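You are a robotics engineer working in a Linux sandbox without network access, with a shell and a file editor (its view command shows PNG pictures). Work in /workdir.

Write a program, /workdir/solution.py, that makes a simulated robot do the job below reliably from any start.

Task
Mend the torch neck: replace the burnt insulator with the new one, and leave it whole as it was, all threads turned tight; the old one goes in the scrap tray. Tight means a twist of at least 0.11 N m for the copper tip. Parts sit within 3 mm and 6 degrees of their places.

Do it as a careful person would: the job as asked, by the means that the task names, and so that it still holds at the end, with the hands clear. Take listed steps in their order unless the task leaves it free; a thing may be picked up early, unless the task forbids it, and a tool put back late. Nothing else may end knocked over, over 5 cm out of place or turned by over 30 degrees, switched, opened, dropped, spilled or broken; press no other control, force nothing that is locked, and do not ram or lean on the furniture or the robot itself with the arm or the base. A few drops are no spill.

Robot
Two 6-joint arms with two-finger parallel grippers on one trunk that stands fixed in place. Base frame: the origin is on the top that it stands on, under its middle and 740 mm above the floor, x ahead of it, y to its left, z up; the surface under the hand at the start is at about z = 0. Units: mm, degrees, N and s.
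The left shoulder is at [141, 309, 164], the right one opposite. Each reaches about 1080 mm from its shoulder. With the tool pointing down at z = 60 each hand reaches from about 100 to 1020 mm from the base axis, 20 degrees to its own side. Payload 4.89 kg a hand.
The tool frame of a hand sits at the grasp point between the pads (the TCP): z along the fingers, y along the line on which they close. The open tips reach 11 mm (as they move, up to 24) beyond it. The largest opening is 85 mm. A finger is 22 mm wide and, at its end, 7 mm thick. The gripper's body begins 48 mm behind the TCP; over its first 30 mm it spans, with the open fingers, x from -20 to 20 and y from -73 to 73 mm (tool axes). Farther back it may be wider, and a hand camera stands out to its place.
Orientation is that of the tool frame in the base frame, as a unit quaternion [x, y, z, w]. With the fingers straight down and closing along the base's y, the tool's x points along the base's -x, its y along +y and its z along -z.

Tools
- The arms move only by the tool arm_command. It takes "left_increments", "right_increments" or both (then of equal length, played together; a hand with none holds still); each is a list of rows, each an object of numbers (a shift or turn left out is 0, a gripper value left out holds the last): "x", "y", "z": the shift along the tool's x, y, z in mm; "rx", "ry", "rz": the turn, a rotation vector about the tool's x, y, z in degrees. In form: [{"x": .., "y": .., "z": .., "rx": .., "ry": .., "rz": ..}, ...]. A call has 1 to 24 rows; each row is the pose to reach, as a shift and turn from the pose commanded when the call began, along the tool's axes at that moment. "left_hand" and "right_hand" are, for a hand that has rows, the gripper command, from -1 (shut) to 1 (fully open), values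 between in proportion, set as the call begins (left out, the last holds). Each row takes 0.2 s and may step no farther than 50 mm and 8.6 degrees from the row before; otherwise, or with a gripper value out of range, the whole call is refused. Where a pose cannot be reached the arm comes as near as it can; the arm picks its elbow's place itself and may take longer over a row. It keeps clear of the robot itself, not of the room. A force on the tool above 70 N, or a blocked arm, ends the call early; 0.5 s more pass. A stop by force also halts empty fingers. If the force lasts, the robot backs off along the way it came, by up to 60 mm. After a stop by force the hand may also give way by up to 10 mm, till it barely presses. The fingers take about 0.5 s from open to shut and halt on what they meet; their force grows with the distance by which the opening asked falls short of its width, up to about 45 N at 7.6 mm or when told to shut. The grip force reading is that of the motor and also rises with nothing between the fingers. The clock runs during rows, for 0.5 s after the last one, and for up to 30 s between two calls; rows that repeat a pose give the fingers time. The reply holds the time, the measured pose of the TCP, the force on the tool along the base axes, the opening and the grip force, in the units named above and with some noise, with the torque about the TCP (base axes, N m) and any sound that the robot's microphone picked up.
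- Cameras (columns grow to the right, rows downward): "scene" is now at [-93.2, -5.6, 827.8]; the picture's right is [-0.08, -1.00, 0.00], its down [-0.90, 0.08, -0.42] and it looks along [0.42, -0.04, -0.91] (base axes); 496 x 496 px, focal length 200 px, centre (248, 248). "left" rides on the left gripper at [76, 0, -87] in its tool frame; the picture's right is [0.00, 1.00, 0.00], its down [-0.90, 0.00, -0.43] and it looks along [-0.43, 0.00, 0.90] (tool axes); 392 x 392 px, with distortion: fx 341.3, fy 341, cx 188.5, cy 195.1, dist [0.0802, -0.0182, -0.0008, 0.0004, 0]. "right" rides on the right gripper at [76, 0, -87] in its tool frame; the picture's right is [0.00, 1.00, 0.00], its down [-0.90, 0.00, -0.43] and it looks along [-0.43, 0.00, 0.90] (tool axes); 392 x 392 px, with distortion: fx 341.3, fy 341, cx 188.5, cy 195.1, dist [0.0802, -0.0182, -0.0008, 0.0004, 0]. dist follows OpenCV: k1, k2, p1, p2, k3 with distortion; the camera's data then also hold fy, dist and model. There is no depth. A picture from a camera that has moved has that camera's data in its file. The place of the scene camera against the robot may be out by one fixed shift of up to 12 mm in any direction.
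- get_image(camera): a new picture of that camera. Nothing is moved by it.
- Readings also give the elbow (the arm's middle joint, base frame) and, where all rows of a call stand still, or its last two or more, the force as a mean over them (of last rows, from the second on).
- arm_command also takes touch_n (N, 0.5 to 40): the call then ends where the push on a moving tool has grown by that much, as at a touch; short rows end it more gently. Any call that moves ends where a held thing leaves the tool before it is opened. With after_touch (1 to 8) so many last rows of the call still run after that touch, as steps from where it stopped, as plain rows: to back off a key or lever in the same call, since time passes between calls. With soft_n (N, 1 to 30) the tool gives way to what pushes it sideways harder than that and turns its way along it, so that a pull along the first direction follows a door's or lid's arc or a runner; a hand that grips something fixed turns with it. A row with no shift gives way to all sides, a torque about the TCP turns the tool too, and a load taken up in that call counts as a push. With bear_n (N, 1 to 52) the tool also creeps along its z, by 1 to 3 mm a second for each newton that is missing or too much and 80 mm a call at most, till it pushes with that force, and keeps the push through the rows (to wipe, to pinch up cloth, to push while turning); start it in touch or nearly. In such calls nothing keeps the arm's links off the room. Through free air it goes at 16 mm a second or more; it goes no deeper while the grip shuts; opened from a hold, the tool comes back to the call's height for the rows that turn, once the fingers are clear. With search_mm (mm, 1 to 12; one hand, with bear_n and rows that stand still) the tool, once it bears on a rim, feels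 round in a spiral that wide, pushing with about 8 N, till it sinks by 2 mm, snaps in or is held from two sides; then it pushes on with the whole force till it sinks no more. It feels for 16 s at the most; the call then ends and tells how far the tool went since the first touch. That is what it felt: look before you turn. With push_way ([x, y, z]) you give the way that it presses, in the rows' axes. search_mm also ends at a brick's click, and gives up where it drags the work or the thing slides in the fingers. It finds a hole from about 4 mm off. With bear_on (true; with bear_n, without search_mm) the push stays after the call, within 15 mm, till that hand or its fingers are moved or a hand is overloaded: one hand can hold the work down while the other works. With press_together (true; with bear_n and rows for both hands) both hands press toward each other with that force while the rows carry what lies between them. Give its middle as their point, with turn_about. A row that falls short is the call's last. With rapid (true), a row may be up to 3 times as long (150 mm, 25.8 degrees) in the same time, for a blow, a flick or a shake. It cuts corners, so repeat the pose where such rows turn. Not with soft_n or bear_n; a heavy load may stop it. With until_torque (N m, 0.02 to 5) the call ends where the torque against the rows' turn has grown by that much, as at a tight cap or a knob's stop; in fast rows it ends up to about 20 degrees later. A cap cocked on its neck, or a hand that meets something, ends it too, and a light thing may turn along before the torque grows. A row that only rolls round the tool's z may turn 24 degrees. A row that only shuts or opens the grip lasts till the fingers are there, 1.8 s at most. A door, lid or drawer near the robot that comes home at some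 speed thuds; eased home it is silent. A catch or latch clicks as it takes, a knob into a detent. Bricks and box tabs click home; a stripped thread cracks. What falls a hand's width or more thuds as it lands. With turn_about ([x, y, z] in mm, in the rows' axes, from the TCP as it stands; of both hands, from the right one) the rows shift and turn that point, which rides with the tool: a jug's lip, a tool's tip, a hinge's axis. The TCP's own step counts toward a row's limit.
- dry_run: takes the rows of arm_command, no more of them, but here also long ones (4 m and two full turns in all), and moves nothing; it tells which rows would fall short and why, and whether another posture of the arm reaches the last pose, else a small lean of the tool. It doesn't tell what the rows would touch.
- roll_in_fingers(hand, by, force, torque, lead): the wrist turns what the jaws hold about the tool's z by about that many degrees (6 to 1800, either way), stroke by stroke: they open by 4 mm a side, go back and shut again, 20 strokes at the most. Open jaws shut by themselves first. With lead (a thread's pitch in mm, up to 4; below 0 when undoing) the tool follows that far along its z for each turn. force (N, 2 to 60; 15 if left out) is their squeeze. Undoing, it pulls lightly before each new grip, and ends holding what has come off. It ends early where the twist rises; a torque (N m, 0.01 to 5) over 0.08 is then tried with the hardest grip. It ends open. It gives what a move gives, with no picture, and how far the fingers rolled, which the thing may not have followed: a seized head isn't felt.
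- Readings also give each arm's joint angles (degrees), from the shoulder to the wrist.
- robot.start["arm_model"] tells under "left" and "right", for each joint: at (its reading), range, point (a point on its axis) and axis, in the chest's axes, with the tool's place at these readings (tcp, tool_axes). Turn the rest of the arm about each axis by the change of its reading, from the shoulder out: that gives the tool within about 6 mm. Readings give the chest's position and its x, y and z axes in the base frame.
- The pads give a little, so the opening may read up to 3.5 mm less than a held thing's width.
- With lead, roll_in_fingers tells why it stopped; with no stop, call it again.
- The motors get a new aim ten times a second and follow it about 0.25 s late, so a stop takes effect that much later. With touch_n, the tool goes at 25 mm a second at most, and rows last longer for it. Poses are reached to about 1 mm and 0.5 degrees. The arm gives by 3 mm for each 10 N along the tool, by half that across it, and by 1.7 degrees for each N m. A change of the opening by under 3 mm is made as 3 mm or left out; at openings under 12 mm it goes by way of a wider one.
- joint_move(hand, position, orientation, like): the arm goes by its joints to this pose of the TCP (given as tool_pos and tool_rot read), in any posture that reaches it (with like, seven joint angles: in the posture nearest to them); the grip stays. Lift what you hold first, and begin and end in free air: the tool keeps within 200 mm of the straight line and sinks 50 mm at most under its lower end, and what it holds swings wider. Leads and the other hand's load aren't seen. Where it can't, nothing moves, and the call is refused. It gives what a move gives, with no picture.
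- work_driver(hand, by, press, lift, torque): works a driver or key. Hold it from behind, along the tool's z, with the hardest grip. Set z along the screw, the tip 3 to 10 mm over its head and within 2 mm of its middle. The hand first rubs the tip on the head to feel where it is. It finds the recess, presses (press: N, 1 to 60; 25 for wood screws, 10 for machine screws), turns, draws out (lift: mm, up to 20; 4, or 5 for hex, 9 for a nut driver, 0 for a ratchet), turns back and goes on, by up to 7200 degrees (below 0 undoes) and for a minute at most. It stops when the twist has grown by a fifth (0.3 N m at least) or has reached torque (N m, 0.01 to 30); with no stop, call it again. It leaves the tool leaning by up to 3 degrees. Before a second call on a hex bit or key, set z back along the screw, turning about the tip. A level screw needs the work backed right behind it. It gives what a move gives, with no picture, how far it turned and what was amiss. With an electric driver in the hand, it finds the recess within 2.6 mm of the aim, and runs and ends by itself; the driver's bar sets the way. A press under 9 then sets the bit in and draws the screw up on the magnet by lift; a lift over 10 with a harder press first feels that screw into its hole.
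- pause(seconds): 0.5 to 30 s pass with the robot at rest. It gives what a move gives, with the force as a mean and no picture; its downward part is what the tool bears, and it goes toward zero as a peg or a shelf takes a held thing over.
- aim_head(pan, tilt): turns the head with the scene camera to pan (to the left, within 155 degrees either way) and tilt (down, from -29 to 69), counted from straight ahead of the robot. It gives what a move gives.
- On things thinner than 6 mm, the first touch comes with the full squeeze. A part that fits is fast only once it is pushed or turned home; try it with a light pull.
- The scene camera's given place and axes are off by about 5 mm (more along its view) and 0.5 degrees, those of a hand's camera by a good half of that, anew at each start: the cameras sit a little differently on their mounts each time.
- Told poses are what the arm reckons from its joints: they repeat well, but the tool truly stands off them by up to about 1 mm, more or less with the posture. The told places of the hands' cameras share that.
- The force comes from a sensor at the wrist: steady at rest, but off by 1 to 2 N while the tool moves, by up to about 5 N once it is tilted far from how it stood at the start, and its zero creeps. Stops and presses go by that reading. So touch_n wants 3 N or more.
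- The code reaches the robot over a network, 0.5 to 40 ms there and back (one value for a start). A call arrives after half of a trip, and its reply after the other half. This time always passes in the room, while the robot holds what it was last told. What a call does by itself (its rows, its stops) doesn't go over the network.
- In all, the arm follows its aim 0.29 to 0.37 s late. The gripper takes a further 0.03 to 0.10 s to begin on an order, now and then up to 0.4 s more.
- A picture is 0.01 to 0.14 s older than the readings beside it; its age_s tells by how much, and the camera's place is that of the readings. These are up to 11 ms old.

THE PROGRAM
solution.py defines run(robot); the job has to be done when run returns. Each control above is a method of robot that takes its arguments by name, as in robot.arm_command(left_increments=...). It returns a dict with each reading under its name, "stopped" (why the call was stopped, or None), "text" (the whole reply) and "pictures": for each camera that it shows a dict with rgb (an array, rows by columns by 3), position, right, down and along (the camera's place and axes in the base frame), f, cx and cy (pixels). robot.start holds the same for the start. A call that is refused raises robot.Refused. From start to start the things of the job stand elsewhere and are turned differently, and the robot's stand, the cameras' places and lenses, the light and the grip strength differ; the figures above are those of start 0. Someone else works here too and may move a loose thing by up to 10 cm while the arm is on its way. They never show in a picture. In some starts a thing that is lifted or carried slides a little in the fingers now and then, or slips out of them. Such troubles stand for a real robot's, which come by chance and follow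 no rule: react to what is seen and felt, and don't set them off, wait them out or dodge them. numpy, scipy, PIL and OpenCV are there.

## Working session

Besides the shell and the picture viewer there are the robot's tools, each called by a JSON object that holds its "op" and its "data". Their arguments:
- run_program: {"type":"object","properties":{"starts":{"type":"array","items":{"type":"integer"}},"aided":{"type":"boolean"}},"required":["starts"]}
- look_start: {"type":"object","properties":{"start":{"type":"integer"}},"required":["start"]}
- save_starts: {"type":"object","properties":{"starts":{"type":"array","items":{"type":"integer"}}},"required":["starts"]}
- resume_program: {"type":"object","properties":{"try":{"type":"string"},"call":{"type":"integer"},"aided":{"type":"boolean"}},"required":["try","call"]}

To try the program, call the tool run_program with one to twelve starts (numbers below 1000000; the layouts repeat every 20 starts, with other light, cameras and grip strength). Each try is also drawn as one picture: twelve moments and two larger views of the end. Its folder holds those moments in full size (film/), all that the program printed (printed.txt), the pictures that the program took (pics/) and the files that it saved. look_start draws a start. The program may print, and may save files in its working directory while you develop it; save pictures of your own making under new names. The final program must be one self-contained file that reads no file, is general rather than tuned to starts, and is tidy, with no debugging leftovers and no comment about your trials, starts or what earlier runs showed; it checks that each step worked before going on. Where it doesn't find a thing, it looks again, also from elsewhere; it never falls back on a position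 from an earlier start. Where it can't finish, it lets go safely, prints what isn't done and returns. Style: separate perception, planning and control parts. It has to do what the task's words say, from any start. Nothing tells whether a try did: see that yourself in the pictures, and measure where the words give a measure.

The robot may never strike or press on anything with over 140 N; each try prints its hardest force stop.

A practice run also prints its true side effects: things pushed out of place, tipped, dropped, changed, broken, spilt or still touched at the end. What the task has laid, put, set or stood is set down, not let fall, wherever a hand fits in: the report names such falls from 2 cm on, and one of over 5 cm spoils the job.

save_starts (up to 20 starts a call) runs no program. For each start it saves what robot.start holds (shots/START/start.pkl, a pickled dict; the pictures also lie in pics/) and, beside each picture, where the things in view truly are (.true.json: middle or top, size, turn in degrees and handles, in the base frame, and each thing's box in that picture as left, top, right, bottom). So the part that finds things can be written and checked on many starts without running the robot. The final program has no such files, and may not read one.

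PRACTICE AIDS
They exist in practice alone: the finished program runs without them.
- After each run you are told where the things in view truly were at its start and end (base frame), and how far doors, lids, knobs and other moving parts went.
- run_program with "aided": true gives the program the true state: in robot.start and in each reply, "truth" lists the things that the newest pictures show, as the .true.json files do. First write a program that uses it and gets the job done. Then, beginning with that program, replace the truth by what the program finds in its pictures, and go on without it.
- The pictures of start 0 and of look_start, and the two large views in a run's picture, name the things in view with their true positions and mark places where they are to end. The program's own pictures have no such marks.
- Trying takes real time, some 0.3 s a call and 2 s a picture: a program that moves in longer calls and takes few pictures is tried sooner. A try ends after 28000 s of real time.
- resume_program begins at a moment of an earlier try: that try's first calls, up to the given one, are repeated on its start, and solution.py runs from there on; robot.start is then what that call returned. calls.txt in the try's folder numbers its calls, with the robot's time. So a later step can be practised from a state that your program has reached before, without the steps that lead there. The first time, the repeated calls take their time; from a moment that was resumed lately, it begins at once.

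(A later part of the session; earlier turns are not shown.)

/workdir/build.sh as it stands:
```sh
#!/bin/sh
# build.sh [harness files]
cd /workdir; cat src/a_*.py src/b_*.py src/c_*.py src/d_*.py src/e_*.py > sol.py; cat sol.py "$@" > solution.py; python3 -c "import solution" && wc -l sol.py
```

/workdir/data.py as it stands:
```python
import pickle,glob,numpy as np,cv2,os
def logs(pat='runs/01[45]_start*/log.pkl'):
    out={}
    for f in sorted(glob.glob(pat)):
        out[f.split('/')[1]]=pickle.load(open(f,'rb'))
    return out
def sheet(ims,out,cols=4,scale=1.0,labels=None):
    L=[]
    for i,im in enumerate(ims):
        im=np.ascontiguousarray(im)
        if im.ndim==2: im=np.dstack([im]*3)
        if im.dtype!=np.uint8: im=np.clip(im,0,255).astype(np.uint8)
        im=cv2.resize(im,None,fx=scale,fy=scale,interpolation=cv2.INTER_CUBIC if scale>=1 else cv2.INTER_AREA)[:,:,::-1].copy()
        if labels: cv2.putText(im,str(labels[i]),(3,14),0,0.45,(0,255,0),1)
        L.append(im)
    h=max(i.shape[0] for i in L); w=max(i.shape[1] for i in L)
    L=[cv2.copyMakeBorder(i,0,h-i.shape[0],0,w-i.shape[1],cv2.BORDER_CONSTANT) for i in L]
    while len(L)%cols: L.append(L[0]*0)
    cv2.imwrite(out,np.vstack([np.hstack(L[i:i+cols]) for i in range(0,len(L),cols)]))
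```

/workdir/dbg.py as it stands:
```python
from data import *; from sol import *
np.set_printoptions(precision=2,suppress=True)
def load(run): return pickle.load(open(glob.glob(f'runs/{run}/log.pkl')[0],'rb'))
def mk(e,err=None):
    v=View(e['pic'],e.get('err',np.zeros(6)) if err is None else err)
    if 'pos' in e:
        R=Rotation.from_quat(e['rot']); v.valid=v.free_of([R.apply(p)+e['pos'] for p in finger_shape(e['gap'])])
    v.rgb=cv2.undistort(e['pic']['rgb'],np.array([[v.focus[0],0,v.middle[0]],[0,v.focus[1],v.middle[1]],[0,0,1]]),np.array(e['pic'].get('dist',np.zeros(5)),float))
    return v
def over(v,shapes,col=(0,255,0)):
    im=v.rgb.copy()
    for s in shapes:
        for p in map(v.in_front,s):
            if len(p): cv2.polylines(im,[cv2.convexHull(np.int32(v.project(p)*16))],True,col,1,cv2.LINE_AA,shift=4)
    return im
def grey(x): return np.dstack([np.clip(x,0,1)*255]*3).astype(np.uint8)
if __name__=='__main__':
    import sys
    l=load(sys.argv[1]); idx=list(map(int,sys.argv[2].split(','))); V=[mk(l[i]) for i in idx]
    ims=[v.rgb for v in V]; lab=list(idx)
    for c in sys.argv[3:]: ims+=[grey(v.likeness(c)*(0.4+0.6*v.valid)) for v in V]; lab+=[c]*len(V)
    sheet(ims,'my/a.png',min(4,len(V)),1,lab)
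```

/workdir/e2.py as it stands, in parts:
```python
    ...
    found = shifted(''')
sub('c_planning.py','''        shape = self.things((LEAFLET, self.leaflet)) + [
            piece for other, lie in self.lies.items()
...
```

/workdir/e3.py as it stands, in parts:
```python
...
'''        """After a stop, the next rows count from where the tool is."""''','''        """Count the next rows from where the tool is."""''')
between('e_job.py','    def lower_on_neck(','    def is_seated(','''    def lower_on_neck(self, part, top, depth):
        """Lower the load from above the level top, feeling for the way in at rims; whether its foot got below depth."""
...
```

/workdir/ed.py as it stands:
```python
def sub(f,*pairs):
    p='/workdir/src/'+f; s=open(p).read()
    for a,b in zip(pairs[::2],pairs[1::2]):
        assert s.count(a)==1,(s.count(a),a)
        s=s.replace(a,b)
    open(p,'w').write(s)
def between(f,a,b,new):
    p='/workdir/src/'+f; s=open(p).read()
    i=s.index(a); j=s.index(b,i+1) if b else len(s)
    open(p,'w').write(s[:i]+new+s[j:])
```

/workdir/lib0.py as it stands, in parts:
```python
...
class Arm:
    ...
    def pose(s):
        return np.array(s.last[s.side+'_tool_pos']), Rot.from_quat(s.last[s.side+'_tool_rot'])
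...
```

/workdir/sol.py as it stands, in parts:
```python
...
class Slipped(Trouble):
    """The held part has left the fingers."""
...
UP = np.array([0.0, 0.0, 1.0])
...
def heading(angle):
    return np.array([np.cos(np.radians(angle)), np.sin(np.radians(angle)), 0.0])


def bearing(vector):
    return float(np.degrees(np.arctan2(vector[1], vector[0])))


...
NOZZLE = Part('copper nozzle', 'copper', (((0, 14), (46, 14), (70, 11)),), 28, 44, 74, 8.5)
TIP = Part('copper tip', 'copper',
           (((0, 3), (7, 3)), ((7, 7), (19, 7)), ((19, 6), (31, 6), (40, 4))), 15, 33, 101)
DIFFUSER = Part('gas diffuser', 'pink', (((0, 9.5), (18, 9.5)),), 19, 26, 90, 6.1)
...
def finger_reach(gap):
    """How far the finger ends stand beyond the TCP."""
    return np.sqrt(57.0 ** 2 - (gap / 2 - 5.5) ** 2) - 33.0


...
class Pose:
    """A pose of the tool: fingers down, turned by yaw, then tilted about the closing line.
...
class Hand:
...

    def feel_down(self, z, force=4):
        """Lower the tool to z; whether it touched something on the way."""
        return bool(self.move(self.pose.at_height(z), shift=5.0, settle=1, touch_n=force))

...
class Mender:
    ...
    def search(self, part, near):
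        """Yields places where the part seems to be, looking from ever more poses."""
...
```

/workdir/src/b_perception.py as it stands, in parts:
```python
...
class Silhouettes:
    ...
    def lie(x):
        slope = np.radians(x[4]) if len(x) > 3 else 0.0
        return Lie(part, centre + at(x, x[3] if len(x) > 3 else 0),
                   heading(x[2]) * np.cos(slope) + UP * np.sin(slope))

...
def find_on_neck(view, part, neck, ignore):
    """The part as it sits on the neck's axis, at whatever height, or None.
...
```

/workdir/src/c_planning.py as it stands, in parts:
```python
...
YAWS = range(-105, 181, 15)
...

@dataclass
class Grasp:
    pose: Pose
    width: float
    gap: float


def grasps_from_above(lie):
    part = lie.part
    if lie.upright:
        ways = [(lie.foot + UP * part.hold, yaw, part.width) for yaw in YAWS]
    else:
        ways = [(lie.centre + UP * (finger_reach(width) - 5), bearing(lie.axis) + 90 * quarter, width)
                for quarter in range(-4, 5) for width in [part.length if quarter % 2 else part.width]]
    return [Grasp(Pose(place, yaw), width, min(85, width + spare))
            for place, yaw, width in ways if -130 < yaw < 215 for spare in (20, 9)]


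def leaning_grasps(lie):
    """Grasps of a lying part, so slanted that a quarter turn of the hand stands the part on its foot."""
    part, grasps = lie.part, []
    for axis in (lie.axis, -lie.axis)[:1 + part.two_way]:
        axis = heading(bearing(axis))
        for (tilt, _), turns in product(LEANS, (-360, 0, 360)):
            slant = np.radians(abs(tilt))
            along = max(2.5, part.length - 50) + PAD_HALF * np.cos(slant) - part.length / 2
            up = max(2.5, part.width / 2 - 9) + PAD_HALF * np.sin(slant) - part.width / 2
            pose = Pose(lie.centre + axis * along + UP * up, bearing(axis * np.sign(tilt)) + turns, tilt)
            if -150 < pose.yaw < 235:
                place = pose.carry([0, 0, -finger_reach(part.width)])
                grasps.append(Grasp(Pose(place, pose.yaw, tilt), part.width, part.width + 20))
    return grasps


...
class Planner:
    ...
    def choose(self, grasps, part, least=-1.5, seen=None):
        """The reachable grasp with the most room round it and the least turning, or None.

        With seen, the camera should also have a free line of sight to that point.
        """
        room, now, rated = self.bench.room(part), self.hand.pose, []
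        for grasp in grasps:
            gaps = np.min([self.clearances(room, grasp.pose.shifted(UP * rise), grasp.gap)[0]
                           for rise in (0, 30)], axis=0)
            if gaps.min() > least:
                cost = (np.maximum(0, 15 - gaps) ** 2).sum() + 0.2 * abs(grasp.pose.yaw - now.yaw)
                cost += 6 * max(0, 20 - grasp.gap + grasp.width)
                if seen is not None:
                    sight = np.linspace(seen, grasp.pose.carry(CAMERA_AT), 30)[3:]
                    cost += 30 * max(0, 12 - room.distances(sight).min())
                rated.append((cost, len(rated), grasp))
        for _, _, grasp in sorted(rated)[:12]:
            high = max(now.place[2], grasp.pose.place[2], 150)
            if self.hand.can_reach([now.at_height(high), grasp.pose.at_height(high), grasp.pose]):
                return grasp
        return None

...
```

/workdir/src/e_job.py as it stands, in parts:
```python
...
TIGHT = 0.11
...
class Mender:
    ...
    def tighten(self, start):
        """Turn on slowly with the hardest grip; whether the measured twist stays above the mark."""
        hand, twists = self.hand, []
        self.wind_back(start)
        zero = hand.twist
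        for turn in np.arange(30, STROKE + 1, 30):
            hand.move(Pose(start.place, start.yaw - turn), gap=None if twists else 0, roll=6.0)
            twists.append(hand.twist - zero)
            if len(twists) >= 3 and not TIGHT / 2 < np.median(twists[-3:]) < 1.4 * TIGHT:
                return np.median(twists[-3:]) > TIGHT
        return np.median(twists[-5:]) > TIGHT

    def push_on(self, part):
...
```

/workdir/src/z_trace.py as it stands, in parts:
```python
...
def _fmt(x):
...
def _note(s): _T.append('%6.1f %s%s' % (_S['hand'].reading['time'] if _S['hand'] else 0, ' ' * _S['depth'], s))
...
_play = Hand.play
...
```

```bash
cd /workdir; cp sol.py sol_v1.py; for s in 1 15 18 3 4 5 6 7; do f=runs/023_start$s/trace.txt; echo -n "$s gf $(grep -o 'grip(<tip.*' $f | grep -o 'gf.*' | tail -1) strokes $(sed -n '/run_down(/,/tighten(/p' $f | grep -c '!!') Tz: "; sed -n '/run_down(/,/screw_in ->/p' $f | grep -o "Tz [-0-9.]*\|tighten(\|tighten -> [A-Za-z]*\|err.*\|grew" | sed 's/Tz //' | tr '\n' ' '; echo;  sed -n '/push_on(/,/push_on ->/p' $f | grep -o "feel_down([0-9.,]*) -> [A-Za-z]* at [^F]*\|snap\|resists_tug() -> [A-Za-z]*\|mouth_height.*" | sed 's/feel_down//; s/at \[ *[0-9.]* *[0-9.]*//'| tr '\n' ' '; echo; done; echo; sed -n '/slip\|left the tool/,/bring(/p' runs/023_start18/trace.txt | cut -c1-170 | head -50
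```

```text
1 gf gf 45 strokes 6 Tz: 0.00 0.02 0.00 0.01 -0.01 grew -0.22 tighten( 0.21 0.17 0.09 tighten -> True err [ 0.2  0.3 -2. ] tilt 0 yaw 148.0 
(112.60,5) -> True  140.5]  snap (102.59,22) -> True  118.6]  resists_tug() -> True mouth_height([205.2  45.3]) -> 143.75  
15 gf gf 49 strokes 6 Tz: 0.03 0.01 0.01 -0.01 0.02 grew -0.02 tighten( 0.21 0.14 0.12 0.24 0.13 0.10 0.19 0.18 tighten -> True err [-0.3 -0.3 -2. ] tilt 0 yaw -43.0 
(111.90,5) -> True  138.5]  snap (101.90,22) -> True  117.7]  resists_tug() -> True mouth_height([304.7  44.7]) -> 144.00  
18 gf gf 43 strokes 6 Tz: 0.03 0.03 0.04 0.03 0.03 grew -0.05 tighten( 0.17 0.16 0.21 tighten -> True err [ 0.1  0.5 -1. ] tilt 0 yaw -27.0 
(30.45,5) -> False   30.7]  (34.48) -> True   43.2]  (44.00,5) -> False    43.5]  (111.70,5) -> True  139. ]  snap (101.70,22) -> True   117.6]  resists_tug() -> True mouth_height([255.1  95.5]) -> 144.00  
3 gf gf 46 strokes 6 Tz: 0.01 0.01 0.00 0.02 0.02 grew -0.08 tighten( 0.17 0.14 0.22 tighten -> True err [ 0.6  0.  -0.5] tilt 0 yaw 148.0 
(112.50,5) -> True  140.4]  snap (102.50,22) -> True  118.5]  resists_tug() -> True mouth_height([305.6  95. ]) -> 144.25  
4 gf gf 47 strokes 6 Tz: 0.02 0.02 0.01 0.03 0.02 grew -0.05 tighten( 0.11 0.19 0.20 tighten -> True err [-0.   0.2 -2. ] tilt 0 yaw 150.0 
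(111.60,5) -> True  136.5]  snap (101.60,22) -> True  117.6]  resists_tug() -> True mouth_height([305.   45.2]) -> 144.00  
5 gf gf 42 strokes 6 Tz: 0.02 0.01 0.01 0.02 0.00 grew -0.19 tighten( 0.23 0.17 0.11 tighten -> True err [ 0.3 -0.7 -1.5] tilt 0 yaw 146.0 
(112.00,5) -> True  137.4]  snap (102.00,22) -> True  117.3]  resists_tug() -> True mouth_height([305.3 144.3]) -> 145.25  
6 gf gf 58 strokes 6 Tz: 0.03 0.02 0.03 0.03 -0.01 grew -0.03 tighten( 0.19 0.12 0.20 tighten -> True err [ 0.2 -0.5 -1.5] tilt 0 yaw -32.0 
(112.00,5) -> True  137.1]  snap (102.00,22) -> True  117.9]  resists_tug() -> True mouth_height([305.2  94.5]) -> 144.25  
7 gf gf 58 strokes 6 Tz: 0.00 0.01 0.02 0.01 0.03 grew -0.21 tighten( 0.16 0.19 0.17 tighten -> True err [-0.4  0.5 -1. ] tilt 0 yaw 161.0 
(111.70,5) -> True  139.9]  snap (101.70,22) -> True  117.6]  resists_tug() -> True mouth_height([254.6  95.5]) -> 144.00  

 321.8   !! stopped in row 5 (right hand): the held thing left the tool; the commanded pose is now the measured one <[254.9 202.4 197.8] y120 t0> Tz -0.01
 323.3  sight(copper nozzle)
 323.3   search(copper nozzle,[255.  202.4 197.7])
 323.3   search -> . 
 326.3   look #27 <[255.  202.4 250. ] y0 t0>
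 326.3   find_on_neck(copper nozzle,[255.1  95.5]) -> None 
 326.3   find_part(copper nozzle) -> <nozzle [294.7 236.1  14. ] lying 38 slope 0> err [0.7 1.1 0. ] tilt 90 yaw -52.0
 328.9   look #28 <[294.7 236.1  99. ] y0 t0>
 331.2   look #29 <[294.7 236.1  99. ] y-105 t0>
 331.2   find_part(copper nozzle,([294.7 236.1  14. ],130)) -> <nozzle [294.2 235.6  13.7] lying 39 slope 1> err [ 0.2  0.6 -0.3] tilt 90 yaw -52.0
 331.2  sight -> <nozzle [294.2 235.6  13.7] lying 39 slope 1> 
 331.2  stand_up(<nozzle [294.2 235.6  13.7] lying 39 slope 1>)
 331.2   take(<nozzle [294.2 235.6  14. ] lying 39 slope 0>,G<[300.  240.3  30.4] y219 t-35> w28 g48)
 344.4    feel_down(30.45,5) -> False at [300.1 240.2  30.7] F [0.1 2.9 0.4] Tz 0.26 gap 48.3 gf 0
 344.4    look #30 <[300.  240.3  30.4] y219 t-35>
 344.4    find_again(<nozzle [294.2 235.6  14. ] lying 39 slope 0>) -> <nozzle [293.7 235.4  14. ] lying 39 slope 0> err [-0.3  0.4  0. ] tilt 90 yaw -52.0
 346.2    grip(<nozzle [294.2 235.6  14. ] lying 39 slope 0>,28) -> True at [300.1 240.2  30.7] F [-0.3  3.   0.5] Tz 0.26 gap 27.2 gf 42
 346.2   take -> True 
 346.2   standing_place([294.2 235.6  13.7],55) -> <[268.4 235.   42.5] y180 t55> 
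 346.2   set_down(<[268.4 235.   42.5] y180 t55>)
 351.9    feel_down(34.48) -> True at [268.8 235.2  43.2] F [ 0.9 -2.5 -2.8] Tz 0.27 gap 27.2 gf 42
 354.4   set_down -> <nozzle [285.5 235.2  35. ] up> 
 354.4  sight(copper nozzle)
 354.4   search(copper nozzle,[285.5 235.2  35. ])
 354.4   search -> . 
 357.0   look #31 <[285.5 235.2 116. ] y180 t0>
 357.0   find_part(copper nozzle,([285.5 235.2  35. ],130)) -> <nozzle [285.5 235.8  35. ] up> err [-0.5  0.8  0. ] tilt 0 yaw -131.0
 357.0  sight -> <nozzle [285.5 235.8  35. ] up> 
 357.0  take(<nozzle [285.5 235.8  35. ] up>,G<[285.5 235.8  44. ] y180 t0> w28 g48)
 362.1   feel_down(44.00,5) -> False at [285.7 236.   43.5] F [0.1 0.5 0.1] Tz 0.01 gap 47.7 gf 0
 362.1   look #32 <[285.5 235.8  44. ] y180 t0>
 362.1   find_again(<nozzle [285.5 235.8  35. ] up>) -> <nozzle [285.3 235.8  35. ] up> err [-0.7  0.8  0. ] tilt 0 yaw -131.0
 363.8   grip(<nozzle [285.5 235.8  35. ] up>,28) -> True at [285.4 236.1  43.7] F [0.  1.1 0.8] Tz 0.01 gap 27.2 gf 43
 363.8  take -> True 
 363.8  push_on(copper nozzle)
 372.0   feel_down(111.70,5) -> True at [255.4  95.2 139. ] F [ 0.1 -0.2 -0.9] Tz 0.00 gap 27.2 gf 42
 376.6    !! the right tool went since the first touch: [-0.6, -0.1, -6.5] | stopped in row 2 (right hand): it sank and bears again, or is held from two sides; the comman
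 376.6   feel_for_hole() -> None at [254.6  94.8 131.1] F [ 0.4  0.5 -0.5] Tz 0.00 gap 27.2 gf 42
 378.4    !! heard: snap <[254.6  94.8 117.6] y180 t0> Tz 0.02
 378.4   feel_down(101.70,22) -> True at [255.   95.  117.6] F [0.8 1.1 1.8] Tz 0.02 gap 27.2 gf 42
 381.5   resists_tug() -> True at [255.2  95.2 117.6] F [ 3.6  0.6 -0.3] Tz 0.06 gap 27.2 gf 42
 384.0   look #33 <[254.6  94.8 190. ] y180 t0>
 384.0   mouth_height([255.1  95.5]) -> 144.00 
 384.0  push_on -> True 
 384.0 scrap_in_tray()
 386.3  look #34 <[174.8 -76.5 230. ] y180 t0>
 386.3  find_block(red,14,(2000,25000),0.70) -> [183.5 -77.  125.3] 
 386.3  find_part(burnt insulator,([183.5 -77.  125.3],80)) -> <burnt [185.7 -78.4  12. ] up> err [-0.3  0.6  0. ] tilt 0 yaw -119.0
 386.3 scrap_in_tray -> True 
 386.3 hands_clear()
```

```bash
cd /workdir; for f in runs/0{17,19,22,23}_*/trace.txt; do grep -B40 "left the tool" $f | grep "grip(\|left the tool" | tail -2 | sed 's/!! stopped in//; s/(right hand).*measured one//; s/-> True.*//' | tr '\n' ' '; grep -A60 "left the tool" $f | grep -m1 "sight ->" ; done | cut -c1-220; sed -n '/left the tool/,/ put_in_rack -> /p' runs/023_start15/trace.txt | grep -v "look #\|search" | cut -c1-150 | head -30
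```

```text
  60.0    grip(<tip [255.   95.4 121. ] up>,15)   124.4   !! heard: thud | stopped in row 14  <[341.4 267.4 157. ] y102 t0> Tz 0.01  137.5  sight -> <tip [220.3 265.4   6.7] lying -4 slope -1> 
  73.3    grip(<tip [304.7  44.7 121. ] up>,15)   136.1   !! heard: thud | stopped in row 6  <[343.5 121.8 157. ] y154 t0> Tz 0.01  146.0  sight -> <tip [340.2 154.    7.5] lying 143 slope 2> 
 320.4   grip(<nozzle [255.  205.2  35. ] up>,28)   321.8    row 5  <[254.9 202.4 197.8] y120 t0> Tz -0.01  331.2  sight -> <nozzle [294.2 235.6  13.7] lying 39 slope 1> 
 139.6    grip(<diffuser [305.2  94.5  99. ] up>,19)   144.8     row 13  <[224.4 205.1  41.1] y30 t0> Tz 0.01  152.2  sight -> <diffuser [221.2 185.9   9. ] up> 
 136.1   !! heard: thud | stopped in row 6 (right hand): the held thing left the tool; the commanded pose is now the measured one <[343.5 121.8 157. ]
 137.6  sight(copper tip)
 140.9   find_on_neck(copper tip,[304.7  44.7]) -> None 
 140.9   find_part(copper tip) -> <tip [340.2 153.7   7.5] lying 144 slope 0> err [-0.8 -0.3 -0.5] tilt 90 yaw -126.0
 146.0   find_part(copper tip,([340.2 153.7   7.5],130)) -> <tip [340.2 154.    7.5] lying 143 slope 2> err [-0.8 -0.  -0.5] tilt 90 yaw -126.0
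 146.0  sight -> <tip [340.2 154.    7.5] lying 143 slope 2> 
 146.0  stand_up(<tip [340.2 154.    7.5] lying 143 slope 2>)
 146.0   take(<tip [340.2 154.    7.5] lying 143 slope 0>,G<[335.9 157.1  28.4] y-37 t-35> w15 g35)
 152.1    feel_down(28.44,5) -> False at [335.9 156.9  28.6] F [ 1.7 -0.6 -0.3] Tz 0.03 gap 35.6 gf 0
 152.1    find_again(<tip [340.2 154.    7.5] lying 143 slope 0>) -> <tip [340.8 153.3   7.5] lying 143 slope 0> err [-0.2 -0.7 -0.5] tilt 90 yaw -126
 153.2    grip(<tip [340.2 154.    7.5] lying 143 slope 0>,15) -> True at [335.9 156.9  28.8] F [ 1.7 -0.9  0.3] Tz 0.05 gap 14.8 gf 49
 153.2   take -> True 
 153.2   standing_place([340.2 154.    7.5],55) -> <[330.  181.3  25.2] y90 t55> 
 153.2   set_down(<[330.  181.3  25.2] y90 t55>)
 162.4    feel_down(17.15) -> True at [329.7 180.7  25.2] F [ 2.  -1.7 -0.1] Tz -0.11 gap 14.8 gf 49
 164.9   set_down -> <tip [329.7 159.4  20. ] up> 
 164.9  sight(copper tip)
 167.8   find_part(copper tip,([329.7 159.4  20. ],130)) -> <tip [328.8 158.6  20. ] up> err [-0.2 -0.4  0. ] tilt 0 yaw -76.0
 167.8  sight -> <tip [328.8 158.6  20. ] up> 
 167.8  take(<tip [328.8 158.6  20. ] up>,G<[328.8 158.6  33. ] y105 t0> w15 g35)
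 172.3   feel_down(33.00,5) -> False at [328.6 158.6  33. ] F [0.3 0.1 0.3] Tz 0.03 gap 35.6 gf 0
 172.3   find_again(<tip [328.8 158.6  20. ] up>) -> <tip [328.9 157.9  20. ] up> err [-0.1 -1.1  0. ] tilt 0 yaw -76.0
 173.4   grip(<tip [328.8 158.6  20. ] up>,15) -> True at [328.6 158.6  33. ] F [0.4 0.1 0.4] Tz 0.03 gap 15.3 gf 49
 173.4  take -> True 
 173.4  put_in_rack(copper tip)
 175.6   refine_rack([399.1 233.9  89.9]) -> [399.5 234.8  89.9] 
 180.7   feel_down(32.00) -> True at [399.9 235.7  38. ] F [1.2 0.  0.8] Tz 0.01 gap 14.8 gf 49
 183.1   find_again(<tip [399.5 234.8  25. ] up>) -> <tip [399.4 235.3  25. ] up> err [-0.6 -0.7  0. ] tilt 0 yaw -92.0
 183.1  put_in_rack -> True 
```

```bash
cd /workdir; cat > src/x_drop.py <<'EOF'
import random as _rd
_D = dict(phase=None, left=None, rng=None, P=0.5)
_bring = Mender.bring
def _br(self, part, deliver):
    if _D['rng'] is None: _D['rng'] = _rd.Random(int(np.asarray(_S['robot'].start['pictures']['scene']['rgb']).sum()))
    r = _D['rng']; p, d = r.random(), r.uniform(15, 230)
    _D['left'] = d + (40 if deliver.__name__ in ('park', 'put_in_rack', 'put_in_tray') and False else 0) if p < _D['P'] else None
    return _bring(self, part, deliver)
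Mender.bring = _br
def _hook(h, poses, gap, o):
    if not h.load or o or gap is not None or _D['left'] is None: return
    last = h.pose
    for k, p in enumerate(poses):
        _D['left'] -= np.linalg.norm(p.place - last.place); last = p
        if _D['left'] < 0: break
    else: return
    _D['left'] = None; load = h.load; h.load = None
    if k: _play(h, poses[:k])
    _play(h, poses[k:k + 3], h.load_width + 6); _play(h, [h.pose], 0)
    _note('DROP %s at %s' % (load.part.name, _fmt(poses[k]))); h.load = load
    raise Slipped('D:' + load.part.name.split()[-1 if load.part in (TIP, NOZZLE, DIFFUSER) else 0])
EOF
cat > e4.py <<'EOF'
from ed import *
between('c_planning.py','@dataclass\nclass Grasp','def leaning_grasps','''@dataclass
class Grasp:
    pose: Pose
    width: float
    gap: float
    cost: float = 0.0


def grasps_from_above(lie):
    """Grasps with the fingers straight down; narrow and off-centre ones are for tight spots."""
    part = lie.part
    if lie.upright:
        ways = [(lie.foot + UP * part.hold, yaw, part.width) for yaw in YAWS]
    else:
        ways = [(lie.centre + UP * (finger_reach(width) - 5), bearing(lie.axis) + 90 * quarter, width)
                for quarter in range(-4, 5) for width in [part.length if quarter % 2 else part.width]]
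    return [Grasp(Pose(place + heading(yaw) * shift, yaw), width, min(85, width + spare), 6 * (20 - spare) + 40 * abs(shift))
            for place, yaw, width in ways if -130 < yaw < 215
            for spare, shift in ((20, 0), (9, 0), (9, -7), (9, 7))]


''')
sub('c_planning.py','''                cost = (np.maximum(0, 15 - gaps) ** 2).sum() + 0.2 * abs(grasp.pose.yaw - now.yaw)
                cost += 6 * max(0, 20 - grasp.gap + grasp.width)
''','''                cost = grasp.cost + (np.maximum(0, 15 - gaps) ** 2).sum() + 0.2 * abs(grasp.pose.yaw - now.yaw)
''')
sub('e_job.py','''            if len(twists) >= 3 and not TIGHT / 2 < np.median(twists[-3:]) < 1.4 * TIGHT:
                return np.median(twists[-3:]) > TIGHT
        return np.median(twists[-5:]) > TIGHT
''','''            if len(twists) >= 4 and not TIGHT / 2 < np.mean(twists[-4:]) < 1.4 * TIGHT:
                break
        return np.mean(twists[-4:]) > TIGHT
''')
EOF
python3 e4.py; ./build.sh src/z_trace.py src/x_drop.py
```

```text
1489 sol.py
```

{"op": "run_program", "data": {"starts": [20,21,22,23,24,25,26,27,28,29], "aided": true}}

```text
start 20: the program ran to its end; ended at 340 s after 294 calls; force stops 0; side effects: neck burnt was dropped, not set down; picture: runs/024_start20/film.png
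truly, at the start (base frame, mm): new insulator middle [251.0, 43.0, 8.0], turned -107.0 degrees; copper nozzle middle [155.0, 145.0, 109.0], turned -90.0 degrees; neck scrap top [172.0, -90.0, 4.0], turned 168.0 degrees; leaflet middle [507.0, 315.0, 133.0], turned -92.0 degrees; scrap tray middle [172.0, -90.0, 14.0], turned 168.0 degrees
truly, at the end (base frame, mm): 
truly, parts that move: ball valve lever turns from 90 (shut) to 0 (open) degrees: 0 at the start, 0 to 0 on the way, 0 at the end
D:nozzle
D:tip
D:diffuser
D:burnt
Stopped at scrapping the burnt insulator: the burnt insulator was not found.
Not done: scrapping the burnt insulator; fitting the new insulator; fitting the diffuser; screwing the tip in tight; pushing the nozzle on; checking the scrap tray.
real 401 sim 340

start 21: the program ran to its end; ended at 223 s after 177 calls; force stops 0; side effects: none; picture: runs/024_start21/film.png
truly, at the start (base frame, mm): new insulator middle [206.0, -66.0, 8.0], turned -64.0 degrees; copper nozzle middle [205.0, 45.0, 109.0], turned -90.0 degrees; neck scrap top [237.0, -216.0, 4.0], turned 91.0 degrees; leaflet middle [510.0, 147.0, 133.0], turned -99.0 degrees; ball valve lever middle [426.0, -399.0, 48.0], turned to 0.0 degrees (shut 90.0, open 0.0); ball valve middle [420.0, -385.0, 22.0], turned -65.0 degrees; scrap tray middle [237.0, -216.0, 14.0], turned 91.0 degrees
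truly, at the end (base frame, mm): new insulator middle [206.0, -66.0, 8.0], turned -64.0 degrees; copper nozzle middle [300.0, 99.0, 35.0], turned -90.0 degrees; burnt insulator middle [205.0, 45.0, 82.0], turned -90.0 degrees; neck scrap top [237.0, -216.0, 4.0], turned 91.0 degrees; scrap tray middle [237.0, -216.0, 14.0], turned 91.0 degrees; ball valve lever middle [426.0, -399.0, 48.0], turned to 0.0 degrees (shut 90.0, open 0.0); ball valve middle [420.0, -385.0, 22.0], turned -65.0 degrees
truly, parts that move: ball valve lever turns from 90 (shut) to 0 (open) degrees: 0 at the start, 0 to 0 on the way, 0 at the end
D:nozzle
D:tip
Stopped at unscrewing the tip: the copper tip was not found.
Not done: unscrewing the tip; taking off the diffuser; scrapping the burnt insulator; fitting the new insulator; fitting the diffuser; screwing the tip in tight; pushing the nozzle on; checking the scrap tray.
real 274 sim 223

start 22: the program ran to its end; ended at 200 s after 146 calls; force stops 1, the hardest at 70 N; side effects: none; picture: runs/024_start22/film.png
truly, at the start (base frame, mm): copper nozzle middle [255.0, 95.0, 109.0], turned -90.0 degrees; neck scrap top [190.0, -78.0, 4.0], turned 9.0 degrees; leaflet middle [509.0, 390.0, 133.0], turned -99.0 degrees; ball valve lever middle [476.0, -349.0, 48.0], turned to 0.0 degrees (shut 90.0, open 0.0); ball valve middle [470.0, -335.0, 22.0], turned -65.0 degrees
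truly, at the end (base frame, mm): new insulator middle [155.0, 42.0, 8.0], turned 93.0 degrees; gas diffuser middle [296.0, -22.0, 9.0], turned -96.0 degrees; copper nozzle middle [255.0, 205.0, 35.0], turned -124.0 degrees; burnt insulator middle [255.0, 95.0, 82.0], turned -90.0 degrees; neck scrap top [190.0, -78.0, 4.0], turned 9.0 degrees; scrap tray middle [190.0, -78.0, 14.0], turned 9.0 degrees
truly, parts that move: ball valve lever turns from 90 (shut) to 0 (open) degrees: 0 at the start, 0 to 0 on the way, 0 at the end
D:nozzle
Stopped at taking off the diffuser: the right arm was held up: stopped in row 1 (right hand): the force on the tool passed its limit at 70 N (the readings are from after the stop); the commanded pose is now the measured one.
Not done: taking off the diffuser; scrapping the burnt insulator; fitting the new insulator; fitting the diffuser; screwing the tip in tight; pushing the nozzle on; checking the scrap tray.
real 248 sim 200

start 23: the program ran to its end; ended at 535 s after 524 calls; force stops 0; side effects: none; picture: runs/024_start23/film.png
truly, at the start (base frame, mm): copper nozzle middle [305.0, 95.0, 109.0], turned -90.0 degrees; neck scrap top [343.0, -69.0, 4.0], turned -74.0 degrees; leaflet middle [527.0, 382.0, 133.0], turned -71.0 degrees; scrap tray middle [343.0, -69.0, 14.0], turned -74.0 degrees; ball valve middle [520.0, -335.0, 22.0], turned -65.0 degrees
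truly, at the end (base frame, mm): new insulator middle [305.0, 95.0, 82.0], turned -10.0 degrees; gas diffuser middle [305.0, 95.0, 99.0], turned -70.0 degrees; copper tip middle [305.0, 95.0, 121.0], turned 14.0 degrees; burnt insulator middle [342.0, -68.0, 12.0], turned -15.0 degrees; neck scrap top [343.0, -69.0, 4.0], turned -74.0 degrees; leaflet middle [527.0, 382.0, 133.0], turned -71.0 degrees; scrap tray middle [343.0, -69.0, 14.0], turned -74.0 degrees
truly, parts that move: ball valve lever turns from 90 (shut) to 0 (open) degrees: 0 at the start, 0 to 0 on the way, 0 at the end
D:tip
the copper tip slipped out of the fingers
D:new
D:nozzle
Stopped at pushing the nozzle on: the copper nozzle was not found.
Not done: pushing the nozzle on; checking the scrap tray.
real 597 sim 535

start 24: the program ran to its end; ended at 233 s after 236 calls; force stops 0; side effects: none; picture: runs/024_start24/film.png
truly, at the start (base frame, mm): copper nozzle middle [305.0, 45.0, 109.0], turned -90.0 degrees; neck scrap top [401.0, -109.0, 4.0], turned -100.0 degrees; leaflet middle [551.0, 282.0, 133.0], turned -72.0 degrees; ball valve lever middle [526.0, -399.0, 48.0], turned to 0.0 degrees (shut 90.0, open 0.0); ball valve middle [520.0, -385.0, 22.0], turned -65.0 degrees; scrap tray middle [401.0, -109.0, 14.0], turned -100.0 degrees
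truly, at the end (base frame, mm): copper tip middle [305.0, 45.0, 121.0], turned -90.0 degrees; copper nozzle middle [301.0, -66.0, 14.0], turned -91.0 degrees; neck scrap top [401.0, -109.0, 4.0], turned -100.0 degrees; scrap tray middle [401.0, -109.0, 14.0], turned -100.0 degrees
truly, parts that move: ball valve lever turns from 90 (shut) to 0 (open) degrees: 0 at the start, 0 to 0 on the way, 0 at the end
D:nozzle
Stopped at taking off the nozzle: the copper nozzle could not be picked up.
Not done: taking off the nozzle; unscrewing the tip; taking off the diffuser; scrapping the burnt insulator; fitting the new insulator; fitting the diffuser; screwing the tip in tight; pushing the nozzle on; checking the scrap tray.
real 284 sim 233

start 25: the program ran to its end; ended at 182 s after 128 calls; force stops 0; side effects: none; picture: runs/024_start25/film.png
truly, at the start (base frame, mm): new insulator middle [230.0, 75.0, 8.0], turned -44.0 degrees; copper nozzle middle [305.0, 145.0, 109.0], turned -90.0 degrees; neck scrap top [360.0, -103.0, 4.0], turned -103.0 degrees; leaflet middle [569.0, 406.0, 133.0], turned -106.0 degrees; ball valve lever middle [526.0, -299.0, 48.0], turned to 0.0 degrees (shut 90.0, open 0.0); ball valve middle [520.0, -285.0, 22.0], turned -65.0 degrees; scrap tray middle [360.0, -103.0, 14.0], turned -103.0 degrees
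truly, at the end (base frame, mm): new insulator middle [230.0, 75.0, 8.0], turned -44.0 degrees; gas diffuser middle [305.0, 145.0, 99.0], turned -90.0 degrees; copper nozzle middle [301.0, 40.0, 35.0], turned -90.0 degrees; burnt insulator middle [305.0, 145.0, 82.0], turned -90.0 degrees; neck scrap top [360.0, -103.0, 4.0], turned -103.0 degrees; leaflet middle [569.0, 406.0, 133.0], turned -106.0 degrees
truly, parts that move: ball valve lever turns from 90 (shut) to 0 (open) degrees: 0 at the start, 0 to 0 on the way, 0 at the end
the copper tip slipped out of the fingers
Stopped at unscrewing the tip: the copper tip was not found.
Not done: unscrewing the tip; taking off the diffuser; scrapping the burnt insulator; fitting the new insulator; fitting the diffuser; screwing the tip in tight; pushing the nozzle on; checking the scrap tray.
real 218 sim 182

start 26: the program ran to its end; ended at 177 s after 135 calls; force stops 0; side effects: none; picture: runs/024_start26/film.png
truly, at the start (base frame, mm): copper nozzle middle [305.0, 95.0, 109.0], turned -90.0 degrees; neck scrap top [381.0, -56.0, 4.0], turned 37.0 degrees; leaflet middle [528.0, 324.0, 133.0], turned -82.0 degrees; scrap tray middle [381.0, -56.0, 14.0], turned 37.0 degrees; ball valve lever middle [526.0, -349.0, 48.0], turned to 0.0 degrees (shut 90.0, open 0.0); ball valve middle [520.0, -335.0, 22.0], turned -65.0 degrees
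truly, at the end (base frame, mm): new insulator middle [207.0, -16.0, 8.0], turned -5.0 degrees; gas diffuser middle [209.0, 292.0, 10.0], turned -50.0 degrees; copper tip middle [408.0, 260.0, 20.0], turned -164.0 degrees; copper nozzle middle [299.0, 206.0, 35.0], turned -90.0 degrees; neck scrap top [381.0, -56.0, 4.0], turned 37.0 degrees; leaflet middle [528.0, 324.0, 133.0], turned -82.0 degrees
truly, parts that move: ball valve lever turns from 90 (shut) to 0 (open) degrees: 0 at the start, 0 to 0 on the way, 0 at the end
D:tip
D:diffuser
Stopped at taking off the diffuser: there is no free way for the hand.
Not done: taking off the diffuser; scrapping the burnt insulator; fitting the new insulator; fitting the diffuser; screwing the tip in tight; pushing the nozzle on; checking the scrap tray.
real 220 sim 177

start 27: the program ran to its end; ended at 297 s after 262 calls; force stops 2, the hardest at 74 N; side effects: neck burnt was dropped, not set down; picture: runs/024_start27/film.png
truly, at the start (base frame, mm): copper nozzle middle [255.0, 95.0, 109.0], turned -90.0 degrees; neck scrap top [435.0, -106.0, 4.0], turned -60.0 degrees; leaflet middle [505.0, 338.0, 133.0], turned -71.0 degrees; scrap tray middle [435.0, -106.0, 14.0], turned -60.0 degrees; ball valve lever middle [476.0, -349.0, 48.0], turned to 0.0 degrees (shut 90.0, open 0.0); ball valve middle [470.0, -335.0, 22.0], turned -65.0 degrees
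truly, at the end (base frame, mm): gas diffuser middle [255.0, -20.0, 9.0], turned -105.0 degrees; copper nozzle middle [255.0, 205.0, 35.0], turned -15.0 degrees; burnt insulator middle [255.0, 95.0, 82.0], turned -90.0 degrees; neck scrap top [435.0, -106.0, 4.0], turned -60.0 degrees; scrap tray middle [435.0, -106.0, 14.0], turned -60.0 degrees; leaflet middle [505.0, 338.0, 133.0], turned -71.0 degrees
truly, parts that move: ball valve lever turns from 90 (shut) to 0 (open) degrees: 0 at the start, 0 to 0 on the way, 0 at the end
D:nozzle
D:tip
D:diffuser
D:burnt
Stopped at scrapping the burnt insulator: the right arm was held up: stopped in row 1 (right hand): the force on the tool passed its limit at 70 N (the readings are from after the stop); the commanded pose is now the measured one.
Not done: scrapping the burnt insulator; fitting the new insulator; fitting the diffuser; screwing the tip in tight; pushing the nozzle on; checking the scrap tray.
The hand could not be raised: the right arm was held up: stopped in row 3 (right hand): the force on the tool passed its limit at 74 N (the readings are from after the stop); the commanded pose is now the measured one.
real 347 sim 297

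start 28: the program ran to its end; ended at 491 s after 377 calls; force stops 0; side effects: none; picture: runs/024_start28/film.png
truly, at the start (base frame, mm): copper nozzle middle [305.0, 95.0, 109.0], turned -90.0 degrees; neck scrap top [417.0, -130.0, 4.0], turned -100.0 degrees; leaflet middle [605.0, 318.0, 133.0], turned -74.0 degrees; scrap tray middle [417.0, -130.0, 14.0], turned -100.0 degrees; ball valve lever middle [526.0, -349.0, 48.0], turned to 0.0 degrees (shut 90.0, open 0.0); ball valve middle [520.0, -335.0, 22.0], turned -65.0 degrees
truly, at the end (base frame, mm): copper nozzle middle [305.0, 95.0, 109.0], turned -90.0 degrees; burnt insulator middle [414.0, -130.0, 12.0], turned -47.0 degrees; neck scrap top [417.0, -130.0, 4.0], turned -100.0 degrees; scrap tray middle [417.0, -130.0, 14.0], turned -100.0 degrees; ball valve middle [520.0, -335.0, 22.0], turned -65.0 degrees
truly, parts that move: ball valve lever turns from 90 (shut) to 0 (open) degrees: 0 at the start, 0 to 0 on the way, 0 at the end
D:nozzle
D:tip
D:diffuser
D:burnt
D:tip
The neck is mended and the burnt insulator lies in the scrap tray.
real 539 sim 491

start 29: the program ran to its end; ended at 420 s after 411 calls; force stops 0; side effects: none; picture: runs/024_start29/film.png
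truly, at the start (base frame, mm): copper nozzle middle [255.0, 95.0, 109.0], turned -90.0 degrees; neck scrap top [266.0, -88.0, 4.0], turned -124.0 degrees; leaflet middle [583.0, 230.0, 133.0], turned -84.0 degrees; ball valve lever middle [476.0, -349.0, 48.0], turned to 0.0 degrees (shut 90.0, open 0.0)
truly, at the end (base frame, mm): new insulator middle [255.0, 95.0, 82.0], turned -57.0 degrees; copper nozzle middle [255.0, 204.0, 35.0], turned -90.0 degrees; burnt insulator middle [265.0, -88.0, 12.0], turned -57.0 degrees; neck scrap top [266.0, -88.0, 4.0], turned -124.0 degrees; leaflet middle [583.0, 230.0, 133.0], turned -84.0 degrees; scrap tray middle [266.0, -88.0, 14.0], turned -124.0 degrees
truly, parts that move: ball valve lever turns from 90 (shut) to 0 (open) degrees: 0 at the start, 0 to 0 on the way, 0 at the end
D:tip
D:diffuser
D:burnt
D:diffuser
Stopped at fitting the diffuser: the gas diffuser could not be picked up.
Not done: fitting the diffuser; screwing the tip in tight; pushing the nozzle on; checking the scrap tray.
real 460 sim 420
```

```bash
cd /workdir; cat > tr.sh <<'EOF'
#!/bin/sh
# tr.sh RUN nlines [skip]: tail of a trace, short
grep -v "search -> \|  *search(\|find_on_neck.*None" runs/$1/trace.txt | sed 's/(right hand)//; s/; the commanded pose.*one//; s/  */ /g; s/copper //; s/ insulator//' | tail -$2 | head -${3:-$2} | cut -c1-165
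EOF
chmod +x tr.sh; echo == 22; ./tr.sh 024_start22 9; echo == 27; ./tr.sh 024_start27 14; echo == 26; ./tr.sh 024_start26 10
```

```text
== 22
 188.8 feel_down(116.00,5) -> False at [254. 95.3 115.3] F [-0.3 0.6 0.9] Tz 0.02 gap 39.2 gf 0
 191.9 grip(<diffuser [254.7 95.5 99. ] up>,19) -> True at [255. 96.5 115.5] F [0.4 0.3 1. ] Tz 0.01 gap 18.8 gf 52
 191.9 take -> True 
 194.1 lift_off -> True 
 194.1 park(gas diffuser)
 194.1 standing_place([254.7 95.5]) -> <[300. -19. 25.5] y90 t0> 
 194.1 set_down(<[300. -19. 25.5] y90 t0>)
 198.0 hands_clear()
 199.9 !! stops so far: 1, the hardest at 70 N <[300.3 -19.1 300. ] y90 t0> Tz 0.00
== 27
 278.0 put_in_tray(burnt)
 281.6 DROP burnt at <[254. 95.4 230. ] y30 t0>
 283.1 sight(burnt)
 285.6 look #30 <[308.6 39.7 250. ] y0 t0>
 285.6 find_on_neck(burnt,[254.7 95.5]) -> <burnt [254.7 95.5 77. ] up> err [-0.3 0.5 -5. ] tilt 0 yaw -90.0
 288.7 look #31 <[254.7 95.5 131. ] y15 t0>
 288.7 find_on_neck(burnt,[254.7 95.5]) -> <burnt [254.7 95.5 76.5] up> err [-0.3 0.5 -5.5] tilt 0 yaw -90.0
 288.7 sight -> <burnt [254.7 95.5 76.5] up> 
 288.7 lift_off(<burnt [254.7 95.5 76.5] up>)
 288.7 take(<burnt [254.7 95.5 76.5] up>,G<[254.7 95.5 94.5] y30 t0> w22 g42)
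 292.8 feel_down(94.50,5) -> False at [255.4 96.1 94.1] F [0.4 0.5 0.1] Tz -0.01 gap 41.6 gf 0
 295.6 !! stops so far: 1, the hardest at 70 N | stopped in row 1 : the force on the tool passed its limit at 70 N (the readings are from after the stop) <[255.3 95.
 295.6 hands_clear()
 296.6 !! stops so far: 2, the hardest at 74 N | stopped in row 3 : the force on the tool passed its limit at 74 N (the readings are from after the stop) <[255.3 95.
== 26
 164.1 sight(gas diffuser)
 167.5 look #14 <[264.6 150.6 250. ] y0 t0>
 167.5 find_part(gas diffuser) -> <diffuser [208.8 292. 9.5] lying 40 slope 0> err [-0.2 -0. -0.5] tilt 90 yaw -50.0
 170.7 look #15 <[208.8 292. 94.5] y0 t0>
 174.0 look #16 <[208.8 292. 94.5] y-105 t0>
 174.0 find_part(gas diffuser,([208.8 292. 9.5],130)) -> <diffuser [209.3 291.6 8.8] lying 40 slope -2> err [ 0.3 -0.4 -1.2] tilt 90 yaw -50.0
 174.0 sight -> <diffuser [209.3 291.6 8.8] lying 40 slope -2> 
 174.0 stand_up(<diffuser [209.3 291.6 8.8] lying 40 slope -2>)
 174.0 take(<diffuser [209.3 291.6 9.5] lying 40 slope 0>,G<[221.6 302.1 28.4] y220 t-35> w19 g39)
 174.0 hands_clear()
```

```bash
cd /workdir; grep -n "stops so far\|left the" runs/024_start22/trace.txt | cut -c1-250 | head; tail -8 runs/024_start22/calls.txt; ./tr.sh 024_start22 80 | grep -n "nozzle\|put_in_rack\|tip" | head -30 | cut -c1-140; python3 dbg.py 024_start27 30,31 soot
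```

```text
102: 199.9  !! stops so far: 1, the hardest at 70 N <[300.3 -19.1 300. ] y90 t0> Tz 0.00
139 193.3 s arm_command
140 194.1 s arm_command
141 194.2 s dry_run
142 194.3 s dry_run
143 195.7 s arm_command
144 197.0 s arm_command
145 198.0 s arm_command
146 199.9 s arm_command
2: 41.4 grip(<nozzle [254.7 95.5 109. ] up>,28) -> True at [255. 95.2 117.9] F [-0.3 0.6 0.5] Tz 0.04 gap 28.0 gf 51
6: 43.8 park(nozzle)
9: 47.1 DROP nozzle at <[255.1 168.4 199. ] y0 t0>
10: 48.6 sight(nozzle)
12: 51.1 find_part(nozzle) -> <nozzle [269. 228.4 14. ] lying 76 slope 0> err [-1. -0.6 0. ] tilt 90 yaw -14.0
15: 56.3 find_part(nozzle,([269. 228.4 14. ],130)) -> <nozzle [270.1 229. 11.7] lying 76 slope -1> err [ 0.1 -0. -2.3] tilt 90 yaw -14.0
16: 56.3 sight -> <nozzle [270.1 229. 11.7] lying 76 slope -1> 
17: 56.3 stand_up(<nozzle [270.1 229. 11.7] lying 76 slope -1>)
18: 56.3 take(<nozzle [270.1 229. 14. ] lying 76 slope 0>,G<[271.8 236.2 30.4] y-104 t-35> w28 g48)
21: 64.2 find_again(<nozzle [270.1 229. 14. ] lying 76 slope 0>) -> <nozzle [269.2 226.8 14. ] lying 76 slope 0> err [-0.8 -2.2 0. ] tilt 90
22: 65.5 grip(<nozzle [270.1 229. 14. ] lying 76 slope 0>,28) -> True at [271.2 236.2 31. ] F [ 0.3 -0.1 -0.5] Tz 0.03 gap 28.0 gf 52
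29: 82.9 set_down -> <nozzle [269.8 235.4 35. ] up> 
30: 82.9 sight(nozzle)
32: 85.8 find_part(nozzle,([269.8 235.4 35. ],130)) -> <nozzle [269.7 235.7 35. ] up> err [-0.3 0.7 0. ] tilt 0 yaw -124.0
33: 85.8 sight -> <nozzle [269.7 235.7 35. ] up> 
34: 85.8 take(<nozzle [269.7 235.7 35. ] up>,G<[269.7 235.7 44. ] y180 t0> w28 g48)
37: 91.3 find_again(<nozzle [269.7 235.7 35. ] up>) -> <nozzle [268.9 236. 35. ] up> err [-1.1 1. 0. ] tilt 0 yaw -124.0
38: 92.4 grip(<nozzle [269.7 235.7 35. ] up>,28) -> True at [269.6 235.8 44.4] F [0.1 0.8 0.6] Tz 0.03 gap 28.0 gf 52
40: 92.4 park(nozzle)
44: 100.1 set_down -> <nozzle [254.6 205.3 35. ] up> 
46: 100.1 find_again(<nozzle [254.6 205.3 35. ] up>) -> <nozzle [254.7 205.4 35. ] up> err [-0.3 0.4 0. ] tilt 0 yaw -124.0
48: 100.1 bring(tip)
49: 100.1 unscrew(<tip [254.7 95.5 121. ] up>)
50: 102.3 take(<tip [254.7 95.5 121. ] up>,G<[254.7 95.5 134. ] y-95 t0> w15 g25)
52: 112.2 grip(<tip [254.7 95.5 121. ] up>,15) -> True at [255.2 95. 134.3] F [1.5 0.4 1.1] Tz 0.02 gap 14.8 gf 52
62: 173.4 put_in_rack(tip)
67: 183.5 find_again(<tip [349.7 285.5 25. ] up>) -> <tip [349.4 286.4 25. ] up> err [-0.6 0.4 0. ] tilt 0 yaw 109.0
68: 183.5 put_in_rack -> True 
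```

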